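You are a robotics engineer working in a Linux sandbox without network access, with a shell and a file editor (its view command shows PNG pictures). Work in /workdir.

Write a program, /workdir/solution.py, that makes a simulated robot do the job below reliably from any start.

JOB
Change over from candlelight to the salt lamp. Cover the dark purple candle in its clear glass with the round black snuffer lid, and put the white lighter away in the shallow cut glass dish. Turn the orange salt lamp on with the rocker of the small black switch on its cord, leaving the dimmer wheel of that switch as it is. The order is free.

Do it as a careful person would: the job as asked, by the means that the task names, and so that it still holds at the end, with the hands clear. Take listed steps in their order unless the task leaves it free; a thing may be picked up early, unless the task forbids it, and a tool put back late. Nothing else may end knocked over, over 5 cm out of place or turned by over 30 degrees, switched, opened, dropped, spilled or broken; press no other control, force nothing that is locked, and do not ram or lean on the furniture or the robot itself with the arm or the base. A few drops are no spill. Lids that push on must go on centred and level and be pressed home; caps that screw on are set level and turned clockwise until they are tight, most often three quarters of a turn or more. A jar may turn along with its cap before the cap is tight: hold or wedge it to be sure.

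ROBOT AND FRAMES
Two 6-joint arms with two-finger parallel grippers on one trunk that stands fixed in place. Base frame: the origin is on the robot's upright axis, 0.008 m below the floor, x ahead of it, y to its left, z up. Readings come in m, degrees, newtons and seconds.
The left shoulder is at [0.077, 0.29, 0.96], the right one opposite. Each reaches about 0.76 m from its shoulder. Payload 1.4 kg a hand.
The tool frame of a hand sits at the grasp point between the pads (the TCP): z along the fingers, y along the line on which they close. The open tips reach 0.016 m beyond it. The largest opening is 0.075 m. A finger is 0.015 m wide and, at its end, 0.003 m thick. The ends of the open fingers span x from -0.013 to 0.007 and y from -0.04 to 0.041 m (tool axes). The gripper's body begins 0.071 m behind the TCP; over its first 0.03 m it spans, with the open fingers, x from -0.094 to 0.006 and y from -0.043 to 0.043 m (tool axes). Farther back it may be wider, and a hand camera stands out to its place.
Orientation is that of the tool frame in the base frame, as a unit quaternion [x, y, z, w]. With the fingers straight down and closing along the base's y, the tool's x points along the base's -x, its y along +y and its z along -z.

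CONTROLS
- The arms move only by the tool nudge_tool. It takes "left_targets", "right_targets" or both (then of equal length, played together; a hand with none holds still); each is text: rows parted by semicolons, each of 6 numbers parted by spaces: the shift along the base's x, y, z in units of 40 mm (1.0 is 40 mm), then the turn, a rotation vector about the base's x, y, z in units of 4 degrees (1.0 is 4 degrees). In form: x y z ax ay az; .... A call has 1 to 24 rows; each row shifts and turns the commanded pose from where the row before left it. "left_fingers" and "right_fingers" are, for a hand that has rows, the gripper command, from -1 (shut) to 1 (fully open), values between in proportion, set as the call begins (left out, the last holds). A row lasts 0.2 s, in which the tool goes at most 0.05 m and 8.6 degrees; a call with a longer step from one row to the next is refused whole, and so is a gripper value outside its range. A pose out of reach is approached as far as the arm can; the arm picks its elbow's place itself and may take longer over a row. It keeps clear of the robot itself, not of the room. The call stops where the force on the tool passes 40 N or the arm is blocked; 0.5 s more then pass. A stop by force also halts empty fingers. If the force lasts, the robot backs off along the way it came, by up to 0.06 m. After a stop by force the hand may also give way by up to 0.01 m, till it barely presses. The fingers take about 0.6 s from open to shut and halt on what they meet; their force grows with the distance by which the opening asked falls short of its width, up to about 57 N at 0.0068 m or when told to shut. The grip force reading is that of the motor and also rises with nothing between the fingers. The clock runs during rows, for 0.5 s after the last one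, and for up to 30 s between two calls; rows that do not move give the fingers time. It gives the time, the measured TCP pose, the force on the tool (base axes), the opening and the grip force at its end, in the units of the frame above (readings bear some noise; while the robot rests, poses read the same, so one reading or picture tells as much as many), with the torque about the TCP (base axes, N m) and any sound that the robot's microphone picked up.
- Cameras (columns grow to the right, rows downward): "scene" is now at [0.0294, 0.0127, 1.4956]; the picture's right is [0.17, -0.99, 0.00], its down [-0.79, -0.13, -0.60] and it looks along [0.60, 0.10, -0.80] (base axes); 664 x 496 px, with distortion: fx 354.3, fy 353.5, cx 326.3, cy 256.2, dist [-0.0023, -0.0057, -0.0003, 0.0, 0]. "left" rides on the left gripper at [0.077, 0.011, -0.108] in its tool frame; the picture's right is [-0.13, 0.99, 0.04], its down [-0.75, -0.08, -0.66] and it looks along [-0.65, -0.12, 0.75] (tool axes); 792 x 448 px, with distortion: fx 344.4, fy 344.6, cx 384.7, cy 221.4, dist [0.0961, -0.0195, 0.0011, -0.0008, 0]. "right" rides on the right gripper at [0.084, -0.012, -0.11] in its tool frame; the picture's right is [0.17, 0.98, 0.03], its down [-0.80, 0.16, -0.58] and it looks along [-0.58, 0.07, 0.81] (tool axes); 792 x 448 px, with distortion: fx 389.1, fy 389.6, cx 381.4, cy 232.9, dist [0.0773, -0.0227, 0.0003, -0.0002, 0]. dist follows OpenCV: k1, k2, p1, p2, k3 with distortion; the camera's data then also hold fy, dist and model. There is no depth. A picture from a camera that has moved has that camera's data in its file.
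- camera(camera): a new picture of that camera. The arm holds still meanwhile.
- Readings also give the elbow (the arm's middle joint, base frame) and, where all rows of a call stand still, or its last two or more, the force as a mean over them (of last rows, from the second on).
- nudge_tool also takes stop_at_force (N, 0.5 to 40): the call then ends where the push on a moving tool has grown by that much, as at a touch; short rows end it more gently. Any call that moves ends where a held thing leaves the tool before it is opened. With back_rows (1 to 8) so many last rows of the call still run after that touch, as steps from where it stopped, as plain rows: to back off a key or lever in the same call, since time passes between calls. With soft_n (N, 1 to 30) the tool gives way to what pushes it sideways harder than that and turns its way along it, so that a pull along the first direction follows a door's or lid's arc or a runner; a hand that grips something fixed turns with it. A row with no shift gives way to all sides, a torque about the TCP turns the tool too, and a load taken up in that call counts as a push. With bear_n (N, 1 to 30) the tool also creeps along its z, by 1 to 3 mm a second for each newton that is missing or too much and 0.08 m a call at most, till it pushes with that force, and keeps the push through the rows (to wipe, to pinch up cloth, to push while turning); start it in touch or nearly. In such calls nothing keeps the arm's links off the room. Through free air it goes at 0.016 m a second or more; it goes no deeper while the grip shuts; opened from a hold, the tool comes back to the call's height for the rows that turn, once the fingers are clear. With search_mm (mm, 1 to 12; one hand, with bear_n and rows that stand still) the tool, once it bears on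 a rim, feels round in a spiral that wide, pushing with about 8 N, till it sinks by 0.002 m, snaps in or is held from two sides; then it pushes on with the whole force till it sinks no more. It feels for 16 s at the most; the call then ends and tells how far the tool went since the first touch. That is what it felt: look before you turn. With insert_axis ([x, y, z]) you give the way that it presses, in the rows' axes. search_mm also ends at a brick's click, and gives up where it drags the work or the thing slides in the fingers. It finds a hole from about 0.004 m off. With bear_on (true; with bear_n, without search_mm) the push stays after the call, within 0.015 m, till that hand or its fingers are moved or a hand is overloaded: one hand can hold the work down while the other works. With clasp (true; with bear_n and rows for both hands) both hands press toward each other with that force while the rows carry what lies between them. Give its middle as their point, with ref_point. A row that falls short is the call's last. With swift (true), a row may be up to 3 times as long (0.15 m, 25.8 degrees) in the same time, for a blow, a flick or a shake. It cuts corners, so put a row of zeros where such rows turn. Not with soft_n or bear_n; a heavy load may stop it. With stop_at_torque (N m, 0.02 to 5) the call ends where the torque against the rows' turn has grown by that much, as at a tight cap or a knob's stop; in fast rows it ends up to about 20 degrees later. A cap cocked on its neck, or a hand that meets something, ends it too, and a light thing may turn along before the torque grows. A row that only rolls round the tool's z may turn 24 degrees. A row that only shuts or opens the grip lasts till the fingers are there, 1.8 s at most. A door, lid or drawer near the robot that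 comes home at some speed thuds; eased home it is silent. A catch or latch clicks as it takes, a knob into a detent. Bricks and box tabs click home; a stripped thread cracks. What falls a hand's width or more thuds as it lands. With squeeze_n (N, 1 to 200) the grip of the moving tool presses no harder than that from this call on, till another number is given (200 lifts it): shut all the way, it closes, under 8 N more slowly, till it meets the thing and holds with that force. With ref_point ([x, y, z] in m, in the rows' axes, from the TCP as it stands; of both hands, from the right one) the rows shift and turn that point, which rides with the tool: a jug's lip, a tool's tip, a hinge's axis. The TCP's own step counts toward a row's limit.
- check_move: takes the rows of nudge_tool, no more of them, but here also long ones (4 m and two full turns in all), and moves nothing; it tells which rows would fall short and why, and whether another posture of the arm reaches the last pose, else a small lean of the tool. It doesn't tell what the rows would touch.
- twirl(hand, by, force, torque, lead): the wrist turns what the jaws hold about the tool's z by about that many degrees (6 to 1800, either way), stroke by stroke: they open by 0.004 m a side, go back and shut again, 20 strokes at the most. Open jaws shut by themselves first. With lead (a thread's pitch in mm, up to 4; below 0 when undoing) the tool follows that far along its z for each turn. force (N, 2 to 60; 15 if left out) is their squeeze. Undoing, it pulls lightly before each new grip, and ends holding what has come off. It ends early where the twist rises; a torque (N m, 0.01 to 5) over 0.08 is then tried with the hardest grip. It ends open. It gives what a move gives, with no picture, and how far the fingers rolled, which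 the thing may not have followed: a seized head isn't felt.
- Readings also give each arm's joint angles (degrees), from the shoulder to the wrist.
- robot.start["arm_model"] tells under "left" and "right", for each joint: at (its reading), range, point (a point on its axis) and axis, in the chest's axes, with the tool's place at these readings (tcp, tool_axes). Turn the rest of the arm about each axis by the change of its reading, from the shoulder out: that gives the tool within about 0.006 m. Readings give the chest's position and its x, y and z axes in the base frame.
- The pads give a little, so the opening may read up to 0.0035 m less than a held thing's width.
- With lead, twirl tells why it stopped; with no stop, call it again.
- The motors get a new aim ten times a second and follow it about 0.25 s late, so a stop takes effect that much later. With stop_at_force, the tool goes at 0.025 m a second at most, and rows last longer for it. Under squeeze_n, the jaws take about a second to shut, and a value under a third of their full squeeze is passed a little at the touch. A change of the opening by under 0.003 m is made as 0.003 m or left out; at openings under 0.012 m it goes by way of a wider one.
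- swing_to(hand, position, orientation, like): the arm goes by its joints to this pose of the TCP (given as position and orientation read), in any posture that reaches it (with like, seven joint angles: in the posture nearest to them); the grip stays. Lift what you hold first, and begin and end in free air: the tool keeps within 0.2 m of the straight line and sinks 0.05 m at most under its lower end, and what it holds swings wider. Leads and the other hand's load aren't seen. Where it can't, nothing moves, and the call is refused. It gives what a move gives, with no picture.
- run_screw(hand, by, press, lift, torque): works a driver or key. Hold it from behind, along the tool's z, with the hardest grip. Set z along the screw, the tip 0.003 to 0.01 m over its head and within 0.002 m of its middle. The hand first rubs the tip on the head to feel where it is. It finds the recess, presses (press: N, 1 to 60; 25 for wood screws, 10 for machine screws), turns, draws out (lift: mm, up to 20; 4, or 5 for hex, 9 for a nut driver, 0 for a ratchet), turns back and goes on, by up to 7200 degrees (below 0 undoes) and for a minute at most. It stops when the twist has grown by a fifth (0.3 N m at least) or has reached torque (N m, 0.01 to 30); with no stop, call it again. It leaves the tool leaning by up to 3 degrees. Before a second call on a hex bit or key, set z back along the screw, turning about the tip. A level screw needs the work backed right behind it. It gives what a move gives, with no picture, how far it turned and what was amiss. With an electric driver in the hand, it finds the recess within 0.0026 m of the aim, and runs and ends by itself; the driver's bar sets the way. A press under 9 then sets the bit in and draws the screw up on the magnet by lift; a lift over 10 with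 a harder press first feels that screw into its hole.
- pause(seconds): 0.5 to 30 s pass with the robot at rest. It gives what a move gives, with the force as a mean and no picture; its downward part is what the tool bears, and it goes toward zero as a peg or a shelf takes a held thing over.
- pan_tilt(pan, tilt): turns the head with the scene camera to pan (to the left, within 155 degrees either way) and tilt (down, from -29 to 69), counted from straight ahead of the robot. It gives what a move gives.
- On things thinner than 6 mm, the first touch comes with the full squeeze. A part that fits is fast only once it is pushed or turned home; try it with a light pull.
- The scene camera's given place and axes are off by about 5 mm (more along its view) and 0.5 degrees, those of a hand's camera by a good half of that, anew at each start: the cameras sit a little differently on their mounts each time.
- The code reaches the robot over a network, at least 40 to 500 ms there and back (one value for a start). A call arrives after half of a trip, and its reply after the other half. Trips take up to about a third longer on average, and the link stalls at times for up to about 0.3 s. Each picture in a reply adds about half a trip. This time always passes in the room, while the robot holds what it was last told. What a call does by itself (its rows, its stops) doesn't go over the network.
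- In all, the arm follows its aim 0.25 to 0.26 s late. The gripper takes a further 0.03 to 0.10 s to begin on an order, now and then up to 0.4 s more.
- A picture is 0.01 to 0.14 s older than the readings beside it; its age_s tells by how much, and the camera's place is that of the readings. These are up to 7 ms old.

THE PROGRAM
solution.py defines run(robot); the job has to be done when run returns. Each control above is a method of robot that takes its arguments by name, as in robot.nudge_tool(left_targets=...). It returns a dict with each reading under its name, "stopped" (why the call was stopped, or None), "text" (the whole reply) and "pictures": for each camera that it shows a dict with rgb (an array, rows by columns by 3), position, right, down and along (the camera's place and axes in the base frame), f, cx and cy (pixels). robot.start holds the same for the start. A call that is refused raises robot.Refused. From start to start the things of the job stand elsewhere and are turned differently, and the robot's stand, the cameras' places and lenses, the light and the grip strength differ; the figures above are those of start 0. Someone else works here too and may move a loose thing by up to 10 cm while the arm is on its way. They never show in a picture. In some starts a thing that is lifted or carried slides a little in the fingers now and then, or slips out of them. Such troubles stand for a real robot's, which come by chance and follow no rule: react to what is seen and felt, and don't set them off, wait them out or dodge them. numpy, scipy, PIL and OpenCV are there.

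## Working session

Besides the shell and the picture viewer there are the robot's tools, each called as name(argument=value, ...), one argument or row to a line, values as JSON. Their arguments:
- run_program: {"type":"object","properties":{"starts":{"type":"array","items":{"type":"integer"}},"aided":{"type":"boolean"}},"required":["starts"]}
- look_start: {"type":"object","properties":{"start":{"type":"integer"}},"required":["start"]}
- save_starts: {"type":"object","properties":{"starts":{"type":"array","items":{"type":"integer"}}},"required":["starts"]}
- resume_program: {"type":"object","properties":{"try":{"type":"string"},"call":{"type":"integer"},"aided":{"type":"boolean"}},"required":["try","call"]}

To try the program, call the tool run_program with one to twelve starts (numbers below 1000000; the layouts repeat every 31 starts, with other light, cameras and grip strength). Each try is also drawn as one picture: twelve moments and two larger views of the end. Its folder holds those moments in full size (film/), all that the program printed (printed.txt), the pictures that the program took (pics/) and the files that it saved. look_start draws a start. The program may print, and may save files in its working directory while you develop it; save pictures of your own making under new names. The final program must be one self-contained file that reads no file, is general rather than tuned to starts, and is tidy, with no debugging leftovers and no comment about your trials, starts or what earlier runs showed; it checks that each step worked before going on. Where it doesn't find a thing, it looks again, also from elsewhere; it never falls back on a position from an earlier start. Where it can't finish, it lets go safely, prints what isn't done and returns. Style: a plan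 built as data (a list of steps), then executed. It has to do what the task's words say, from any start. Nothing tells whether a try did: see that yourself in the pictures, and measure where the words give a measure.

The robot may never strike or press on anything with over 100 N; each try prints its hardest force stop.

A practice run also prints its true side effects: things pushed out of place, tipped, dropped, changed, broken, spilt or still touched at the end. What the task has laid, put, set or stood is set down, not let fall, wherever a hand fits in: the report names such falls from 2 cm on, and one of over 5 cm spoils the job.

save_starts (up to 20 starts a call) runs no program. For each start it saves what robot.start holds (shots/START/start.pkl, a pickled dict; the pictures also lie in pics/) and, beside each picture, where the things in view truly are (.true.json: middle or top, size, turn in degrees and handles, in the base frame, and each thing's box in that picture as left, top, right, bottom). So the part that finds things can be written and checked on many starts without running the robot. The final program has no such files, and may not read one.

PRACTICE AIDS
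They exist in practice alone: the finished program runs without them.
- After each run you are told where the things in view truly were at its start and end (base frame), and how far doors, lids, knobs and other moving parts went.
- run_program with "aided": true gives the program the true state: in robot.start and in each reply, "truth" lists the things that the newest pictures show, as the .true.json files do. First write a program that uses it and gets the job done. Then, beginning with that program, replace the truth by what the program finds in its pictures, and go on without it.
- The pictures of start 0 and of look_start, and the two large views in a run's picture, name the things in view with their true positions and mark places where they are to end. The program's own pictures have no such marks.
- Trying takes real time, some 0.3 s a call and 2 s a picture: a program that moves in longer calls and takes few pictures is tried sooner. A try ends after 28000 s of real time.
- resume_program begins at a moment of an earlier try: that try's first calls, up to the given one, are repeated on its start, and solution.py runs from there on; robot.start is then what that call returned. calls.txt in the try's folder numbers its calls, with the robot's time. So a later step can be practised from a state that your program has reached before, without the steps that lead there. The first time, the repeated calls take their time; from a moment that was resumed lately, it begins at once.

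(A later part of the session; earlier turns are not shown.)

```bash
cd /workdir && ls . src dev && wc -l src/*.py && cat src/a_core.py src/b_views.py
```

```text
.:
__pycache__
bak1
build.sh
dev
mont.py
o1
o2
pics
runs
shots
solution.py
src
start0
summ.py
t1.py
tmp.png
tmp_a.png
v

dev:
base0.py
base1.py
brief.py
calls.py
ed.py
ev.py
feas.py
fingerfit.py
fingerfit2.py
fiterr.py
fric.py
lib.py
logger.py
m_021_start30.pkl
m_021_start4.pkl
mkset.py
p1.py
p2.py
p3.py
plot.py
resume.py
run.py
set.pkl
stiff.py
story.py
survey0.py
t10.py
t11.py
t12.py
t13.py
t14.py
t15.py
t16.py
t17.py
t18.py
t19.py
t2.py
t20.py
t21.py
t22.py
t23.py
t24.py
t3.py
t4.py
t5.py
t6.py
t7.py
t8.py
t9.py
x1.py
x2.py
x3.py
x4.py
x5.py
x6.py

src:
a_core.py
b_views.py
c_things.py
d_space.py
e_motion.py
f_eyes.py
g_plans.py
h_job.py
  109 src/a_core.py
  306 src/b_views.py
  248 src/c_things.py
  189 src/d_space.py
  214 src/e_motion.py
  241 src/f_eyes.py
  246 src/g_plans.py
  217 src/h_job.py
 1770 total
from copy import copy
from typing import Callable, NamedTuple

import cv2
import numpy as np
from scipy import ndimage
from scipy.sparse.csgraph import dijkstra
from scipy.spatial.transform import Rotation, Slerp

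# ---------------------------------------------------------------------------
# Arm geometry. Joints: base yaw, shoulder, elbow, wrist pitch, wrist yaw, roll.
# ---------------------------------------------------------------------------

SIDES = ("left", "right")
ARM_BASE = {"left": np.array([0.06, 0.3, 0.9602]), "right": np.array([0.06, -0.3, 0.9602])}
UPPER_ARM, FOREARM, FOREARM_BEND = 0.264, np.hypot(0.245, 0.06), np.arctan2(0.06, 0.245)
JOINT_LOW = np.array([-140, -80, 24, -86, -80, -115])
JOINT_HIGH = np.array([140, 115, 165, 86, 80, 115])
FOLDED = np.array([0.0, -10, 103, 78, 0, 0])
FULL_OPENING, TIP = 0.075, 0.016
UP = np.array([0.0, 0.0, 1.0])


def turn(axis, degrees):
    """Rotation matrices about base axis 0, 1 or 2."""
    angle = np.radians(np.asarray(degrees, float))
    i, j = (axis + 1) % 3, (axis + 2) % 3
    R = np.zeros(angle.shape + (3, 3))
    R[..., axis, axis] = 1
    R[..., i, i] = R[..., j, j] = np.cos(angle)
    R[..., j, i], R[..., i, j] = np.sin(angle), -np.sin(angle)
    return R


def heading(degrees):
    return turn(2, degrees)[..., 0]


def bearing(v):
    return np.degrees(np.arctan2(v[..., 1], v[..., 0]))


def wrap(degrees, period=360):
    return (degrees + period / 2) % period - period / 2


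def norm(v):
    return np.linalg.norm(v, axis=-1)


def unit(v):
    return v / (norm(v)[..., None] + 1e-12)


def rotate(R, v):
    return (R @ np.asarray(v, float)[..., None])[..., 0]


def rotvec(R):
    return Rotation.from_matrix(R).as_rotvec(degrees=True)


def spin(vector):
    return Rotation.from_rotvec(vector, degrees=True).as_matrix()


def mesh(*axes):
    return [a.ravel() for a in np.meshgrid(*axes, indexing="ij")]


def links(side, q):
    """Elbow, wrist, wrist yaw joint, TCP and tool axes at joint angles q."""
    R = turn(2, q[..., 0])
    shoulder = ARM_BASE[side] + R @ [0.02, 0, 0]
    R = R @ turn(1, q[..., 1])
    elbow = shoulder + R @ [0, 0, UPPER_ARM]
    R = R @ turn(1, q[..., 2] - 90)
    wrist = elbow + R @ [0.245, 0, 0.06]
    R = R @ turn(1, q[..., 3])
    knuckle = wrist + R @ [0.074, 0, 0.04]
    centre = wrist + R @ [0.074, 0, 0]
    R = R @ turn(2, q[..., 4]) @ turn(1, 90) @ turn(2, q[..., 5])
    return elbow, wrist, knuckle, centre + R @ [0.044, 0, 0.1663], R


def forward(side, q):
    return links(side, q)[3:]


def inverse(side, p, R):
    """Joint angles for tool poses; a pose out of reach gets a straight elbow."""
    centre = p - R @ [0.044, 0, 0.1663] - ARM_BASE[side]
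    yaw = bearing(centre)
    local = turn(2, -yaw) @ R
    x, z = local[..., 0], local[..., 2]
    pitch = np.arctan2(-z[..., 2], z[..., 0])
    out = norm(centre[..., :2]) - 0.02 - 0.074 * np.cos(pitch)
    up = centre[..., 2] + 0.074 * np.sin(pitch)
    cosine = (out ** 2 + up ** 2 - UPPER_ARM ** 2 - FOREARM ** 2) / (2 * UPPER_ARM * FOREARM)
    bend = np.arccos(np.clip(cosine, -1, 1))
    rise = np.arctan2(up, out) + np.arctan2(FOREARM * np.sin(bend),
                                            UPPER_ARM + FOREARM * np.cos(bend))
    elbow = bend + FOREARM_BEND
    under = np.stack([-np.sin(pitch), 0 * pitch, -np.cos(pitch)], -1)
    roll = np.arctan2((np.cross(under, x) * z).sum(-1), (under * x).sum(-1))
    return np.degrees(np.stack([np.radians(yaw), np.pi / 2 - rise, elbow, pitch + rise - elbow,
                                np.arcsin(np.clip(z[..., 1], -1, 1)), roll], -1))


# ---------------------------------------------------------------------------
# Pictures, and the calibration of arms and cameras from them.
# ---------------------------------------------------------------------------

# Outline of a finger as its hand's camera sees it (tool axes, y from the pad).
FINGER_EDGE = np.array([[-0.043, 0, -0.04], [-0.0124, 0, 0.0092], [0.0012, 0, 0.016],
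                        [0.0055, 0, 0.016], [0.0055, 0.0032, 0.016],
                        [0.004, 0.0086, -0.0082], [0.004, 0.0239, -0.045]])
FINGER_ROOT = np.array([[0.005, 0.028, -0.052], [0.005, 0.028, -0.095], [-0.06, 0, -0.07]])
CARRIAGE = np.array([[0.006, y, z] for y, z in
                     [(-0.065, -0.06), (0.065, -0.06), (0.065, -0.1), (-0.065, -0.1)]])

# A camera's corrections: joint offsets, shift of the arm, shift and turn of the mount.
OFFSETS, SHIFT, MOUNT_SHIFT, MOUNT_TURN = slice(0, 6), slice(6, 9), slice(9, 12), slice(12, 15)
HAND_SPREAD = np.r_[1, 1.5, 1.5, 3, 3, 3, [0.012] * 3, 0.002, 0.002, 0.004, [0.3] * 3]
SCENE_SPREAD = np.r_[[0] * 9, 0.003, 0.003, 0.006, [0.5] * 3]
PLAY_SPREAD = np.array([0.15, 0.05, 0.05, 0.1, 0.1, 0.1])


def blur(image, sigma):
    return cv2.GaussianBlur(image.astype(np.float32), (0, 0), sigma)


def disc(radius):
    size = 2 * int(round(radius)) + 1
    return cv2.getStructuringElement(cv2.MORPH_ELLIPSE, (size, size))


def sample(image, pixels):
    """Bilinear values of an image at any array of pixel places; zero outside."""
    flat = pixels.reshape(-1, 2).astype(np.float32)
    table = np.resize(flat, (len(flat) // 512 + 1, 512, 2))
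    values = cv2.remap(image, table, None, cv2.INTER_LINEAR)
    return values.reshape((-1,) + image.shape[2:])[:len(flat)].reshape(
        pixels.shape[:-1] + image.shape[2:])


class Lens:
    def __init__(self, picture):
        self.focal = np.array([picture["f"], picture.get("fy", picture["f"])])
        self.middle = np.array([picture["cx"], picture["cy"]])
        self.dist = picture.get("dist", np.zeros(5))
        self.shape = picture["rgb"].shape[:2]

    def pixels(self, local):
        depth = np.maximum(local[..., 2], 1e-3)
        x, y = local[..., 0] / depth, local[..., 1] / depth
        k1, k2, p1, p2, _ = self.dist
        r2 = np.minimum(x * x + y * y, 2.5)
        xy = np.clip(x * y, -1, 1)
        gain = 1 + r2 * (k1 + k2 * r2)
        u = x * gain + 2 * p1 * xy + p2 * (r2 + 2 * np.minimum(x * x, 2.5))
        v = y * gain + 2 * p2 * xy + p1 * (r2 + 2 * np.minimum(y * y, 2.5))
        return np.clip(np.stack([u, v], -1) * self.focal + self.middle, -5000, 5000)


class HandCamera(Lens):
    def __init__(self, start, side):
        picture = start["pictures"][side]
        super().__init__(picture)
        tool = Rotation.from_quat(start[side + "_orientation"]).as_matrix()
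        self.place = (np.array(picture["position"]) - start[side + "_position"]) @ tool
        self.axes = tool.T @ np.array([picture[k] for k in ("right", "down", "along")]).T

    def unmasked(self, opening, load=()):
        """The part of the picture that neither the gripper nor its load hides."""
        finger = np.r_[FINGER_EDGE, FINGER_ROOT] + [0, opening / 2, 0]
        outlines = [self.pixels((part - self.place) @ self.axes).astype(np.int32)
                    for part in (finger, finger * [1, -1, 1], CARRIAGE)]
        if len(load):
            outlines.append(cv2.convexHull(
                self.pixels((load - self.place) @ self.axes).astype(np.int32)))
        mask = np.ones(self.shape, np.uint8)
        for outline in outlines:
            cv2.fillPoly(mask, [outline], 0)
        return cv2.erode(mask, disc(6)).astype(np.float32)

    def align(self, views):
        """Corrects the camera's place by where the open fingers show; returns the shift."""
        mean = blur(np.mean([v.rgb.max(2) / v.rgb.mean() for v in views], 0), 1.2)
        points, normals = [], []
        for sign in (1, -1):
            edge = (FINGER_EDGE + [0, FULL_OPENING / 2, 0]) * [1, sign, 1]
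            edge = (edge - self.place) @ self.axes
            for a, b, count in zip(edge, edge[1:], (10, 4, 1, 4, 8, 10)):
                along = unit(self.pixels(b) - self.pixels(a))
                points += [a + (b - a) * (k + 0.5) / count for k in range(count)]
                normals += [sign * 1.5 * np.array([along[1], -along[0]])] * count
        shift = np.zeros(3)
        for span, count in ((0.013, 27), (0.0015, 13)):
            shifts = shift + np.stack(mesh(*[np.linspace(-span, span, count)] * 3), -1)
            at = self.pixels(np.array(points) - shifts[:, None])
            shift = shifts[(sample(mean, at + normals) - sample(mean, at - normals)).sum(1).argmax()]
        self.place = self.place + self.axes @ shift
        return shift


class View(Lens):
    """One picture with the best estimate of where it was taken from."""

    def __init__(self, camera, picture, joints=None, give=0):
        super().__init__(picture)
        self.camera, self.joints, self.give = camera, joints, give
        self.rgb = np.asarray(picture["rgb"])
        self.given = (np.array(picture["position"]),
                      np.array([picture[k] for k in ("right", "down", "along")]).T)
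        self.position, self.axes = self.given
        self.play, self.channels = np.zeros(6), {}
        self.free = np.ones(self.shape, np.float32)
        self.light = blur(self.rgb @ np.float32([0.4, 0.45, 0.15]), 0.6)

    def pose(self, fix, play):
        position, axes = self.given
        position, axes = position + axes @ fix[MOUNT_SHIFT], axes @ spin(fix[MOUNT_TURN])
        if self.joints is None:
            return position, axes
        true_joints = self.joints + self.give + fix[OFFSETS] + play
        p, R = forward(self.camera, np.array([self.joints, true_joints]))
        change = R[1] @ R[0].T
        return p[1] + fix[SHIFT] + change @ (position - p[0]), change @ axes

    def project(self, points):
        return self.pixels((points - self.position) @ self.axes)

    def sees(self, points):
        return sample(self.free, self.project(points)) > 0.99

    def outline(self, points):
        return cv2.convexHull(self.project(points).astype(np.int32))

    def past(self, screens):
        """The same view without what these sets of corner points hide."""
        view = copy(self)
        view.free = self.free.copy()
        for corners in screens:
            if ((corners - self.position) @ self.axes)[:, 2].min() > 0.01:
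                cv2.fillConvexPoly(view.free, self.outline(corners), 0)
        return view


class Grid:
    """A square raster lying level; rows run along y and columns along x."""

    def __init__(self, centre, half, cell):
        self.cell, self.size = cell, 2 * int(half / cell) + 1
        self.corner = np.array(centre[:2]) - cell * (self.size // 2)
        steps = np.arange(self.size) * cell
        self.xy = (np.stack(np.meshgrid(steps, steps), -1) + self.corner).astype(np.float32)

    def at(self, z):
        return np.dstack([self.xy, np.full(self.xy.shape[:2], z, np.float32)])

    def index(self, points):
        return (points[..., :2] - self.corner) / self.cell

    def point(self, index, z):
        xy = self.corner + np.asarray(index) * self.cell
        return np.concatenate([xy, np.full(xy.shape[:-1] + (1,), z)], -1)


def texture_from_above(view, grid, z, scale):
    """The picture laid onto the table, reduced to its local contrast, and where it counts."""
    points = grid.at(z)
    at = view.project(points)
    valid = (sample(view.free, at) > 0.99) & (unit(points - view.position)[..., 2] < -0.45)
    light = np.log(sample(view.light, at) + 10) * valid
    fine = blur(light, 1) / (blur(valid, 1) + 1e-6)
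    coarse = blur(light, scale) / (blur(valid, scale) + 1e-6)
    return np.tanh((fine - coarse) / 0.15) * valid, valid


def peak_offset(before, top, after):
    return 0.5 * (before - after) / min(before - 2 * top + after, -1e-6)


def match_views(views, pairs, grid, z, patch, search):
    """Places on the table that two views share: (view, view, ray in the first, in the second)."""
    size, flats, usable, corners = 2 * patch + 1, {}, {}, {}
    for i in {i for pair in pairs for i in pair}:
        flat, valid = texture_from_above(views[i], grid, z, patch / 2.5)
        usable[i] = cv2.boxFilter(valid.astype(np.float32), -1, (size, size),
                                  borderType=cv2.BORDER_CONSTANT) > 0.9
        found = cv2.goodFeaturesToTrack(flat, 400, 0.003, patch, blockSize=patch,
                                        mask=usable[i].astype(np.uint8))
        corners[i] = [] if found is None else found[:, 0].astype(int)
        flats[i] = np.pad(flat, patch + search)
    matches = []
    for i, j in pairs:
        for x, y in corners[i]:
            if not usable[j][y, x]:
                continue
            template = flats[i][y + search:y + search + size, x + search:x + search + size]
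            window = flats[j][y:y + 2 * search + size, x:x + 2 * search + size]
            fit = cv2.matchTemplate(window, template, cv2.TM_CCOEFF_NORMED)
            _, best, _, (u, v) = cv2.minMaxLoc(fit)
            if best > 0.65 and 0 < u < 2 * search and 0 < v < 2 * search:
                there = (x + u - search + peak_offset(*fit[v, u - 1:u + 2]),
                         y + v - search + peak_offset(*fit[v - 1:v + 2, u]))
                matches.append((i, j, *[(grid.point(at, z) - w.position) @ w.axes
                                        for w, at in ((views[i], (x, y)), (views[j], there))]))
    return matches


class Calibration:
    """Finds the table's height and the errors of arms and cameras that make the pictures agree."""

    def __init__(self, table):
        self.table = table
        self.fix = {camera: np.zeros(len(HAND_SPREAD)) for camera in SIDES + ("scene",)}
        self.tips, self.views, self.matches = {}, [], []

    def place(self, view):
        view.position, view.axes = view.pose(self.fix[view.camera], view.play)

    def pin_fingers(self, side, camera, views):
        """Notes where the point between the fingertips lies in the camera's axes."""
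        given = ([0, 0, TIP] - camera.place) @ camera.axes
        self.fix[side][MOUNT_SHIFT] = shift = camera.align(views)
        self.tips[side] = given, given - shift

    def add(self, views, centre, half, stages):
        """Takes in new views; a stage is (cell, patch, search, tolerance)."""
        first, kept = len(self.views), self.matches
        self.views += views
        for view in views:
            self.place(view)
        pairs = [(j, i) for j in range(first, len(self.views)) for i in range(j)]
        for cell, patch, search, tolerance in stages:
            grid = Grid(centre, half, cell)
            self.matches = kept + match_views(self.views, pairs, grid, self.table, patch, search)
            if len(self.matches) > len(kept):
                self.adjust(tolerance)

    def adjust(self, tolerance):
        """Robust Gauss-Newton steps; the unknowns are counted in their expected spreads."""
        views, cameras = self.views, list(self.fix)
        fixes = dict(zip(cameras, np.arange(3 * len(HAND_SPREAD)).reshape(3, -1)))
        level = 3 * len(HAND_SPREAD)
        one, two, ray_one, ray_two = map(np.array, zip(*self.matches))
        spread = np.r_[HAND_SPREAD, HAND_SPREAD, SCENE_SPREAD, 0.05, np.tile(PLAY_SPREAD, len(views))]
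        now = np.concatenate([self.fix[c] for c in cameras] + [[0]] + [v.play for v in views])
        x = np.divide(now, spread, out=np.zeros(len(now)), where=spread > 0)
        owned = [np.r_[fixes[v.camera], level + 1 + 6 * k + np.arange(6)] for k, v in enumerate(views)]
        rough = np.array([v.camera == "scene" for v in views])
        noise = tolerance + 0.001 * (rough[one] | rough[two])

        def pose(k, x):
            values = (x * spread)[owned[k]]
            return views[k].pose(values[:-6], values[-6:])

        def landing(index, rays, poses, rates, table):
            """Where rays meet the table, their slopes, and the place's derivatives."""
            position = np.array([p for p, _ in poses])[index]
            d = rotate(np.array([axes for _, axes in poses])[index], rays)
            slope, drop = d[:, :2] / d[:, 2:], table - position[:, 2:]
            onto = np.concatenate([np.broadcast_to(np.eye(2), (len(d), 2, 2)), -slope[..., None]], 2)
            lever = np.cross((d * drop / d[:, 2:])[:, None], onto)
            local = np.concatenate([onto, lever], 2) @ rates[index]
            jacobian = np.zeros((len(d), 2, len(x)), np.float32)
            np.put_along_axis(jacobian, np.array(owned)[index][:, None], local, 2)
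            jacobian[:, :, level] = slope * spread[level]
            return position[:, :2] + slope * drop, slope, jacobian

        def priors(x):
            rows = [x]
            for side, (given, seen) in self.tips.items():
                fix = (x * spread)[fixes[side]]
                miss = (given - fix[MOUNT_SHIFT]) @ spin(fix[MOUNT_TURN]) - seen
                rows.append(miss / [0.0001, 0.0001, 0.0003])
            return np.concatenate(rows)

        nudges = np.eye(len(x)) * 1e-3
        prior_rates = np.array([priors(x + n) - priors(x) for n in nudges]).T / 1e-3
        rates = np.zeros((len(views), 6, len(owned[0])))
        for k in range(len(views)):
            position, axes = pose(k, x)
            for column, n in enumerate(nudges[owned[k]]):
                moved, turned = pose(k, x + n)
                change = turned @ np.linalg.inv(axes)
                rates[k, :, column] = np.r_[moved - position, change[[2, 0, 1], [1, 2, 0]]] / 1e-3
        for width in (6, 4, 3, 2, 1.5, 1, 1, 1):
            poses, table = [pose(k, x) for k in range(len(views))], self.table + x[level] * spread[level]
            a, b = (landing(i, rays, poses, rates, table) for i, rays in ((one, ray_one), (two, ray_two)))
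            along = unit(a[1] - b[1])
            frame = np.stack([along, along[:, ::-1] * [1, -1]], 1) / noise[:, None, None]
            miss, jacobian = rotate(frame, a[0] - b[0]), frame.astype(np.float32) @ (a[2] - b[2])
            # A match off the table's plane misses along the parallax, but still tells across it.
            weight = 0.1 / (1 + (np.c_[norm(miss), miss[:, 1]] / width) ** 2) ** 2
            jacobian = jacobian.reshape(-1, len(x))
            weighted = jacobian.T * weight.ravel()
            x = x - np.linalg.solve(weighted @ jacobian + prior_rates.T @ prior_rates,
                                    weighted @ miss.ravel() + prior_rates.T @ priors(x))
        values = x * spread
        self.table += values[level]
        self.fix = {camera: values[columns] for camera, columns in fixes.items()}
        agreed = norm(miss) < 1.5
        self.support = np.bincount(np.r_[one[agreed], two[agreed]], minlength=len(views))
        for view, columns in zip(views, owned):
            view.play = values[columns[-6:]]
            self.place(view)


SURVEY_STAGES = [(0.003, 14, 28, 0.008), (0.003, 12, 14, 0.004), (0.002, 10, 10, 0.002),
                 (0.001, 12, 6, 0.0008)]
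```

```bash
cd /workdir && cat src/c_things.py src/d_space.py
```

```text
# ---------------------------------------------------------------------------
# Finding the things by their outlines. A pose is (x, y, yaw in degrees); a row of an
# outline is (x, y, normal x, normal y, lower edge, upper edge, undercut of the lower edge).
# ---------------------------------------------------------------------------

LID_RADIUS, LID_HEIGHT, KNOB_RADIUS = 0.032, 0.026, 0.008
GLASS_RADIUS, GLASS_HEIGHT, WAX_RADIUS, WAX_HEIGHT = 0.029, 0.076, 0.026, 0.05
LIGHTER_SIZE, LIGHTER_NECK = np.array([0.08, 0.022, 0.0115]), 0.024
DISH_HALF, DISH_HEIGHT, DISH_FLARE = 0.041, 0.022, 0.013
SWITCH_SIZE, DIAL_PLACE, DIAL_TOP = np.array([0.062, 0.024, 0.014]), 0.014, 0.02
LAMP_RADIUS, LAMP_HEIGHT = 0.052, 0.19


def ring(radius, low, high, count=24, uprights=0):
    """The outline of a cylinder; x points away from the camera."""
    normals = heading(np.arange(count) * 360 / count + 180 / count)[:, :2]
    rows = [[*(radius * n), *n, low, high, 0] for n in normals]
    rows += [[0, s * radius, 0, s, z, z, 0] for s in (1, -1)
             for z in np.linspace(low, high, uprights + 2)[1:-1]]
    return np.array(rows)


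def flanks(x0, x1, half, low, high, count, undercut=0):
    return np.array([[x, s * half, 0, s, low, high, undercut] for s in (1, -1)
                     for x in np.linspace(x0, x1, 2 * count + 1)[1::2]])


def end_face(x, sign, ys, low, high):
    return np.array([[x, y, sign, 0, low, high, 0] for y in ys])


def square(half, low, high, count=7, undercut=0):
    two = flanks(undercut - half, half - undercut, half, low, high, count, undercut)
    return np.r_[two, two[:, [1, 0, 3, 2, 4, 5, 6]]]


def channel(view, name):
    """Feature images of a view, made when first asked for."""
    if name not in view.channels:
        red, green, blue = np.moveaxis(np.log(blur(view.rgb, 0.7) + 12), 2, 0)
        light = np.log(view.light + 12)
        view.channels.update(red=red, blue=blue, white=blue - 0.4 * red, pale=blue - 0.7 * red, grey=blue - red,
                             orange=blur(red - green, 1.5),
                             grain=np.log(blur(abs(light - blur(light, 1.3)), 1.2) + 0.008))
    return view.channels[name]


class Probe:
    """Reads one view along the outlines of a thing, at many poses at once."""

    def __init__(self, view, kind, poses, z, fine):
        self.view, self.z, self.fine = view, np.broadcast_to(z, len(poses))[:, None], fine
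        self.xy, self.slope = poses[:, None, :2].astype(np.float32), kind.slope
        sight = np.c_[poses[:, :2], self.z] - view.position
        pixel = norm(sight) / view.focal[0] / np.sqrt(np.maximum(-unit(sight)[:, 2], 0.05))
        self.weight = 1 / np.maximum(pixel, 0.0005)
        self.gap = np.maximum(1.3 * pixel, 0.001 if fine else 0.0035)[:, None, None]
        yaw = poses[:, 2] if kind.period else bearing(sight)
        self.frame = turn(2, -yaw)[:, :2, :2].astype(np.float32)

    def read(self, name, outline, gaps):
        xy, normal = self.xy + outline[:, :2] @ self.frame, outline[:, 2:4] @ self.frame
        low, high, undercut = outline[:, 4:].T
        eye = self.view.position
        slant = ((xy - eye[:2]) * normal).sum(-1) / np.maximum(eye[2] - self.z, 0.01)
        top_shows = slant * (high - low) > -undercut
        xy = xy - normal * np.where(top_shows, 0, undercut)[..., None]
        z = self.z + np.where(top_shows, high, low) + self.slope * outline[:, 0]
        at = self.view.project(np.array([np.dstack([xy + g * self.gap * normal, z]) for g in gaps]))
        return sample(channel(self.view, name), at), (sample(self.view.free, at) > 0.99).all(0)

    def tally(self, contrast, seen):
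        """Weighted sum of the softly limited contrasts, sum of the weights, and share in view."""
        value = np.tanh(contrast * (0.5 if self.fine else 1))
        return (value * seen).mean(1) * self.weight, seen.mean(1) * self.weight, seen.mean(1)

    def step(self, name, outline, rise, width=1):
        """The channel rises by about `rise` from inside the outline to outside."""
        (inside, outside), seen = self.read(name, outline, (-width, width))
        return self.tally((outside - inside) / rise, seen)

    def line(self, name, outline, depth):
        """The outline is a thin dark line wherever it shows against something bright."""
        (inside, on, outside), seen = self.read(name, outline, (-1.3, 0, 1.3))
        return self.tally(np.maximum(np.minimum(inside, outside) - on, 0) / depth, seen)

    def against_ground(self, name, inner, outline):
        (inside,), seen = self.read(name, inner, (0,))
        (outside,), _ = self.read(name, outline, (2,))
        return np.median(outside, 1)[:, None] - inside, seen

    def filled(self, name, inner, outline, rise):
        """The channel is lower at the inner points than round the outline."""
        difference, seen = self.against_ground(name, inner, outline)
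        return self.tally(difference / rise, seen)

    def clear(self, name, inner, outline, tolerance):
        """The ground shows through at the inner points, dimmed by less than the tolerance."""
        difference, seen = self.against_ground(name, inner, outline)
        return self.tally(4 * (1 - difference / tolerance), seen)


def lid_cues(probe):
    edge = ring(LID_RADIUS, 0.0005, 0.003)
    return [probe.step("red", edge, 0.5),
            probe.filled("red", ring(0.016, 0.005, 0.005, 8), edge, 0.5)]


def candle_cues(probe):
    wax = ring(WAX_RADIUS, 0.006, WAX_HEIGHT, 20, 4)
    rim = probe.line("red", ring(GLASS_RADIUS - 0.0008, GLASS_HEIGHT, GLASS_HEIGHT, 32), 0.2)
    edge = probe.step("red", wax, 0.5)
    return [edge + rim * [[1], [0]] * (1 if probe.fine else 0.2),
            probe.filled("red", ring(0.012, 0.015, 0.04, 8), wax, 0.5)]


def lighter_cues(probe):
    end, half, top = LIGHTER_SIZE * [0.5, 0.5, 0.9]
    across = (-0.006, 0, 0.006)
    head = np.r_[flanks(LIGHTER_NECK, end, half, 0.002, top, 3), end_face(end, 1, across, 0.002, top)]
    body = np.r_[flanks(-end, LIGHTER_NECK, half, 0.004, top, 7), end_face(-end, -1, across, 0.004, top)]
    return [probe.step("red", head, 0.6),
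            probe.step("blue", end_face(LIGHTER_NECK, -1, across, top, top), 0.6),
            probe.step("white", body, -0.2)]


def dish_cues(probe):
    rim = square(DISH_HALF + 0.004, 0.001, DISH_HEIGHT - 0.003, undercut=DISH_FLARE)
    wall = square(DISH_HALF - 0.005, 0.015, 0.015)
    return [probe.step("grain", rim, -0.5, 1.6), probe.filled("grain", wall, rim, -0.5),
            probe.clear("red", wall, rim, 0.8)]


def switch_cues(probe):
    end, half, top = SWITCH_SIZE * [0.5, 0.5, 0.9]
    beside_cord = (-0.009, -0.007, 0.007, 0.009)
    sides = flanks(-end, end, half, 0.002, top, 7)
    ends = np.r_[end_face(end, 1, beside_cord, 0.002, top), end_face(-end, -1, beside_cord, 0.002, top)]
    return [probe.step("red", sides, 0.25), probe.step("red", ends, 0.25),
            probe.filled("red", flanks(-end, end, 0.003, top, top, 4), sides, 0.25)]


def lamp_cues(probe):
    edge = ring(LAMP_RADIUS - 0.004, 0.01, LAMP_HEIGHT - 0.04, 16, 6)
    foot = ring(LAMP_RADIUS - 0.004, 0.005, 0.005)
    return [probe.step("orange", edge, -0.25, 3), probe.step("blue", foot[foot[:, 0] < 0], 0.5, 3),
            probe.filled("orange", ring(0.025, 0.03, 0.13, 8, 4), edge, -0.25)]


class Kind(NamedTuple):
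    """How a thing shows in pictures."""
    cues: Callable
    period: int          # yaw after which it looks the same; 0 if it is round
    least: float         # lowest score at which it counts as seen
    channel: str         # its most telling patch shows in this channel,
    contrast: float      # stands out by about this much,
    patch: tuple         # has this half length, half width and rounding,
    height: float        # and lies this high
    lead: float = 0.0    # and this far ahead of the middle
    slope: float = 0.0   # its rise along its x, where it lies aslant


KINDS = {
    "lamp": Kind(lamp_cues, 0, 0.55, "orange", 0.2, (0, 0, 0.05), 0.08),
    "candle": Kind(candle_cues, 0, 0.72, "red", -0.4, (0, 0, WAX_RADIUS), 0.028),
    "lid": Kind(lid_cues, 0, 0.8, "red", -0.4, (0, 0, LID_RADIUS), 0.003),
    "dish": Kind(dish_cues, 90, 0.55, "grain", 0.3, (DISH_HALF, DISH_HALF, 0), 0.018),
    "lighter": Kind(lighter_cues, 360, 0.55, "red", -0.8, (0, 0, 0.009), 0.008, 0.032),
    "switch": Kind(switch_cues, 180, 0.7, "red", -0.2, (*SWITCH_SIZE[:2] / 2, 0), 0.008),
}


def box_distance(xy, length, width, rounding):
    """Signed distance from a rounded rectangle given by its half sizes."""
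    beyond = abs(xy) - [length, width]
    return norm(np.maximum(beyond, 0)) + np.minimum(beyond.max(-1), 0) - rounding


def rate(kind, views, poses, z, fine=False):
    """How well the views bear out each pose, from 0 to about 1."""
    sums = sum(np.array(kind.cues(Probe(v, kind, poses, z, fine))) for v in views)
    cues = np.maximum(sums[:, 0] / (sums[:, 1] + 15), 0.01)
    in_view = sums[:, 2].mean(0) / min(0.55 * len(views), 1.6)
    return np.exp(np.log(cues).mean(0)) * np.minimum(in_view, 1)


def pose_spread(kind, reach, steps, swing, turns):
    shifts = np.linspace(-reach, reach, steps)
    return np.stack(mesh(shifts, shifts, np.linspace(-swing, swing, turns) if kind.period else [0]), 1)


def likely_patches(kind, views, centre, radius, z):
    """Places where the views, laid over each other, show the thing's telling patch."""
    size = sum(kind.patch[1:])
    grid, stamp = Grid(centre, radius + 0.08, 0.002), Grid((0, 0), 0.07, 0.002)
    points, total, count = grid.at(z + kind.height), np.zeros(grid.xy.shape[:2], np.float32), 0.5
    for view in views:
        at = view.project(points)
        flat, seen = sample(channel(view, kind.channel), at), np.floor(sample(view.free, at))
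        window = (int(5 * size / grid.cell),) * 2
        ground = cv2.blur(flat * seen, window) / (cv2.blur(seen, window) + 1e-6)
        total, count = total + np.tanh((flat - ground) / kind.contrast) * seen, count + seen
    response = 0
    for yaw in range(0, kind.period if kind.patch[0] else 1, 15):
        edge = box_distance(stamp.xy @ turn(2, yaw)[:2, :2], *kind.patch) / min(0.5 * size, 0.008)
        inside, outside = (np.maximum(d, 0) * np.exp(-d ** 2) for d in (-edge, edge))
        kernel = inside / inside.sum() - outside / outside.sum()
        response = np.maximum(response, cv2.filter2D(total / count, -1, kernel))
    peaks = (response == ndimage.maximum_filter(response, 9)) & (response > 0)
    peaks &= norm(grid.xy - centre[:2]) < radius + kind.lead
    return grid.xy[peaks][np.argsort(-response[peaks])][:int(6 + 50 * radius)]


def refine(kind, views, pose, z):
    for reach, swing in ((0.003, 6), (0.0015, 3), (0.0006, 1.2)):
        poses = pose + pose_spread(kind, reach, 7, swing, 5)
        pose = poses[rate(kind, views, poses, z, True).argmax()]
    return pose


def candidates(kind, views, centre, radius, z):
    """The likeliest poses of a thing round a place, best first, as (score, pose)."""
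    yaws = np.arange(0, kind.period or 1, 15)
    seeds = likely_patches(kind, views, centre, radius, z)
    if not len(seeds):
        return []
    poses = np.array([np.c_[seed - kind.lead * heading(yaws)[:, :2], yaws] for seed in seeds])
    for spread, keep in ((pose_spread(kind, 0.004, 3, 0, 1), 8),
                         (pose_spread(kind, 0.006, 5, 10, 5), 4),
                         (pose_spread(kind, 0.003, 5, 4, 3), 4)):
        poses = (poses[:, :, None] + spread).reshape(len(poses), -1, 3)
        scores = rate(kind, views, poses.reshape(-1, 3), z).reshape(len(poses), -1)
        order = np.argsort(-scores.max(1))[:keep]
        poses, scores = poses[order, scores.argmax(1)[order]][:, None], scores.max(1)[order]
    return list(zip(scores, poses[:, 0]))


def white_mark(views, middle):
    """How strongly the brightest small spot stands out on a dial's face at that place."""
    grid, total, weights = Grid(middle, 0.014, 0.0005), 0, 1e-6
    for view in views:
        if view.sees(middle):
            flat = sample(channel(view, "red"), view.project(grid.at(middle[2])))
            weight = norm(view.position - middle) ** -2
            total, weights = total + weight * cv2.morphologyEx(flat, cv2.MORPH_TOPHAT, disc(5)), weights + weight
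    return np.max(total * (norm(grid.xy - middle[:2]) < 0.007)) / weights


# ---------------------------------------------------------------------------
# Free space: what stands on the table, and the room that an arm takes up.
# ---------------------------------------------------------------------------

# Upright solids of each thing: (shift along x, half length, half width, rounding, height).
SOLIDS = {
    "lamp": [(0, 0, 0, LAMP_RADIUS + 0.008, LAMP_HEIGHT + 0.005)],
    "candle": [(0, 0, 0, GLASS_RADIUS, GLASS_HEIGHT)],
    "lid": [(0, 0, 0, LID_RADIUS, 0.008), (0, 0, 0, KNOB_RADIUS, LID_HEIGHT)],
    "dish": [(0, DISH_HALF, DISH_HALF, 0, DISH_HEIGHT)],
    "lighter": [(0, *LIGHTER_SIZE[:2] / 2, 0, LIGHTER_SIZE[2])],
    "switch": [(0, *SWITCH_SIZE[:2] / 2, 0, DIAL_TOP)],
    "trunk": [(0, 0.17, 0.44, 0, 0.95)],
}
FIXED, TALL = ("lamp", "switch"), ("lamp", "candle")
TALLEST, AMPLE = 0.22, 0.085


class Thing:
    """A thing where it was last seen: the middle of its foot, and its yaw."""

    def __init__(self, name, pose=(0, 0, 0), z=0.0, slope=0.0):
        self.name, self.foot, self.yaw, self.slope = name, np.r_[pose[:2], z], pose[2], slope

    @property
    def pose(self):
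        return np.r_[self.foot[:2], self.yaw]

    def point(self, local):
        return self.foot + np.asarray(local) @ turn(2, -self.yaw)

    def corners(self, margin=0.0):
        around = heading(np.arange(16) * 22.5 + 11.25)
        return self.point(np.concatenate([
            np.sign(around) * [length, width, 0] + around * (rounding + margin) + [x, 0, z]
            for x, length, width, rounding, height in SOLIDS[self.name] for z in (0, height)]))

    def distance(self, points):
        local = (points - self.foot) @ turn(2, self.yaw)
        gaps = []
        for x, length, width, rounding, height in SOLIDS[self.name]:
            aside = box_distance(local[..., :2] - [x, 0], length, width, rounding)
            above = local[..., 2] - height
            gaps.append(np.where(np.minimum(aside, above) > 0, np.hypot(aside, above),
                                 np.maximum(aside, above)))
        return np.min(gaps, 0)


def hand_spheres(opening):
    """The gripper as rows (x, y, z, radius) in tool axes: fingers, carriage, motor, camera."""
    sections = [(0.016, 0.001, 0.003), (0.009, -0.0125, 0.005), (-0.008, -0.024, 0.009),
                (-0.027, -0.038, 0.017), (-0.048, -0.058, 0.026)]
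    rows = [[x, sign * (opening / 2 + y), z, 0] for z, back, thick in sections for sign in (1, -1)
            for x, y in ((0.006, thick), (back / 2, thick), (back, 0.7 * thick))]
    rows += [[x, y, -0.074, 0.003] for x in np.linspace(-0.091, 0.003, 5)
             for y in np.linspace(-0.04, 0.04, 5)]
    rows += [[x, y, -0.095, 0.012] for x in (-0.082, -0.044, -0.006) for y in (-0.031, 0.031)]
    rows += [[-0.044, 0, z, 0.036] for z in (-0.115, -0.14, -0.166)]
    rows += [[x, 0, -0.125, 0.01] for x in (0.015, 0.038, 0.06)]
    rows += [[x, y, z, 0.011] for x, z in ((0.084, -0.116), (0.087, -0.13)) for y in (-0.012, 0.012)]
    return np.array(rows)


def arm_spheres(side, q, hand):
    """Centres and radii of spheres that cover the arm and the given hand."""
    elbow, wrist, knuckle, p, R = links(side, q)
    limb = [knuckle] + [wrist + (elbow - wrist) * share for share in (0, 0.2, 0.4, 0.6, 0.8, 1)]
    limb += [elbow + (ARM_BASE[side] - elbow) * share for share in (0.25, 0.5, 0.75)]
    centres = np.concatenate([p[..., None, :] + hand[:, :3] @ np.swapaxes(R, -1, -2),
                              np.stack(limb, -2)], -2)
    return centres, np.r_[hand[:, 3], [0.042] * len(limb)]


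def bare_pixels(view, centre):
    """Where a view shows the cloth, or something as bright and smooth behind the table."""
    points = Grid(centre, 0.15, 0.005).at(centre[2])
    at = view.project(points[view.sees(points)])
    if len(at) < 200:
        return None
    red, orange, grain = (channel(view, name) for name in ("red", "orange", "grain"))
    level = np.median(sample(red, at))
    at = at[sample(red, at) >= level]
    bare = ((red > level - 0.55) & (orange < np.median(sample(orange, at)) + 0.3)
            & (grain < np.median(sample(grain, at)) + 0.6))
    _, labels, stats, _ = cv2.connectedComponentsWithStats(bare.astype(np.uint8), connectivity=4)
    return bare & (stats[labels, cv2.CC_STAT_AREA] > 150)


def beyond_front_edge(xy, cloth):
    """How far places lie beyond the straight edge where the cloth ends toward the robot."""
    best = (-np.inf,)
    for normal in heading(bearing(-xy.mean(0)) + np.arange(-75, 76))[:, :2]:
        out = (xy @ normal - (xy @ normal).min()) / 0.005
        drop = np.convolve(np.bincount(out.astype(int), cloth), [-1] * 5 + [1] * 5, "valid")
        if drop.max() > best[0]:
            best = drop.max(), (out - drop.argmax() - 5) * 0.005
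    return best[1]


def carve(views, masks, feet):
    """Raises a column on each foot for as long as it hides the cloth in nearly all views."""
    heights, doubt = np.zeros((2, len(feet)))
    for height in np.arange(0.012, TALLEST, 0.008):
        live = np.flatnonzero(doubt < 4)
        clear, covered = sum(sample(mask, view.project(feet[live] + height * UP))
                             for view, mask in zip(views, masks)).T
        taken = clear < 0.2 * covered - (0.3 if height > 0.1 else 0.1)
        doubt[live] = np.where(taken, np.maximum(doubt[live] - 0.5, 0), doubt[live] + 1)
        heights[live[taken & (doubt[live] < 2)]] = height + 0.004
    return heights


class Room:
    """The things of the job, and a height map of all else, carved out of the views.

    Without views, all is taken to be as tall as the tallest thing."""

    def __init__(self, things, table, views=()):
        self.things, self.table = things, table
        self.centre = np.mean([thing.foot for thing in things.values()], 0)
        self.grid = Grid(self.centre, 0.5, 0.005)
        self.heights, self.inland = np.zeros((2,) + self.grid.xy.shape[:2], np.float32)
        if views:
            self.chart(views)
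        else:
            self.heights[:] = TALLEST - 0.01
        self.heights[~self.known_zone()] = 1
        free = np.arange(0, 0.4, self.grid.cell) >= self.heights[..., None]
        self.field = ndimage.distance_transform_edt(free).astype(np.float32) * self.grid.cell

    def chart(self, views):
        views, masks = zip(*[(v, self.evidence(v, bare)) for v in views
                             if (bare := bare_pixels(v, self.centre)) is not None])
        feet = self.grid.at(self.table)
        near = np.min([norm(feet - thing.foot) for thing in self.things.values()], 0) < 0.28
        clear, covered = sum(sample(m, v.project(feet[near])) for v, m in zip(views, masks)).T
        self.inland[near] = -beyond_front_edge(feet[near, :2], (clear - covered) / (clear + covered + 1))
        # Next to the switch there is only its cord, which lies flat.
        cells = (self.inland > 0.012) & (self.things["switch"].distance(feet) > 0.05)
        self.heights[cells] = carve(views, masks, feet[cells])

    def evidence(self, view, bare):
        """Two layers: where the view is clear of unknown things, and where it shows some."""
        mask = np.dstack([bare, ~bare]).astype(np.float32)
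        for name in reversed(SOLIDS):
            if name in self.things:
                cv2.fillConvexPoly(mask, view.outline(self.things[name].corners(0.006)),
                                   (float(name not in TALL), 0))
        return mask * view.free[..., None]

    def known_zone(self):
        """The span between the arms and the things; there may be walls beyond it."""
        around = heading(np.arange(0, 360, 15))
        points = [base + 0.4 * around for base in ARM_BASE.values()]
        points += [thing.corners(0.055 if name in FIXED else 0.15) for name, thing in self.things.items()]
        hull = cv2.convexHull(self.grid.index(np.concatenate(points)).astype(np.int32))
        return cv2.fillConvexPoly(np.zeros(self.heights.shape, np.uint8), hull, 1) > 0

    def from_edge(self, points):
        return sample(self.inland, self.grid.index(points))

    def is_raised(self, thing):
        return thing.foot[2] > self.table + 0.003

    def distance(self, points, ignore=()):
        """How far points are from everything that stands on the table, up to AMPLE."""
        index = np.moveaxis(self.grid.index(points)[..., ::-1], -1, 0)
        level = (points[..., 2] - self.table) / self.grid.cell
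        gap = ndimage.map_coordinates(self.field, [*index, level], order=1, mode="nearest")
        for thing in [*self.things.values(), Thing("trunk")]:
            if thing.name not in ignore:
                corners = thing.corners()
                near = ((points > corners.min(0) - AMPLE) & (points < corners.max(0) + AMPLE)).all(-1)
                gap[near] = np.minimum(gap[near], thing.distance(points[near]))
        return np.minimum(gap, AMPLE)

    def clearance(self, arm, q, hand, ignore=()):
        """The least gap round hand and forearm at each posture.

        Fingers that are at work on things to be ignored may also touch the table."""
        centres, radii = arm_spheres(arm.side, q.reshape(-1, 6), hand)
        centres, radii = centres[:, :-5] + arm.shift, radii[:-5]
        over_table = centres[..., 2] - self.table
        if ignore:
            over_table[:, np.flatnonzero(hand[:, 2] > -0.03)] = AMPLE
        gap = np.minimum(self.distance(centres, ignore), over_table + 0.003) - radii
        return gap.min(1).reshape(q.shape[:-1])
```

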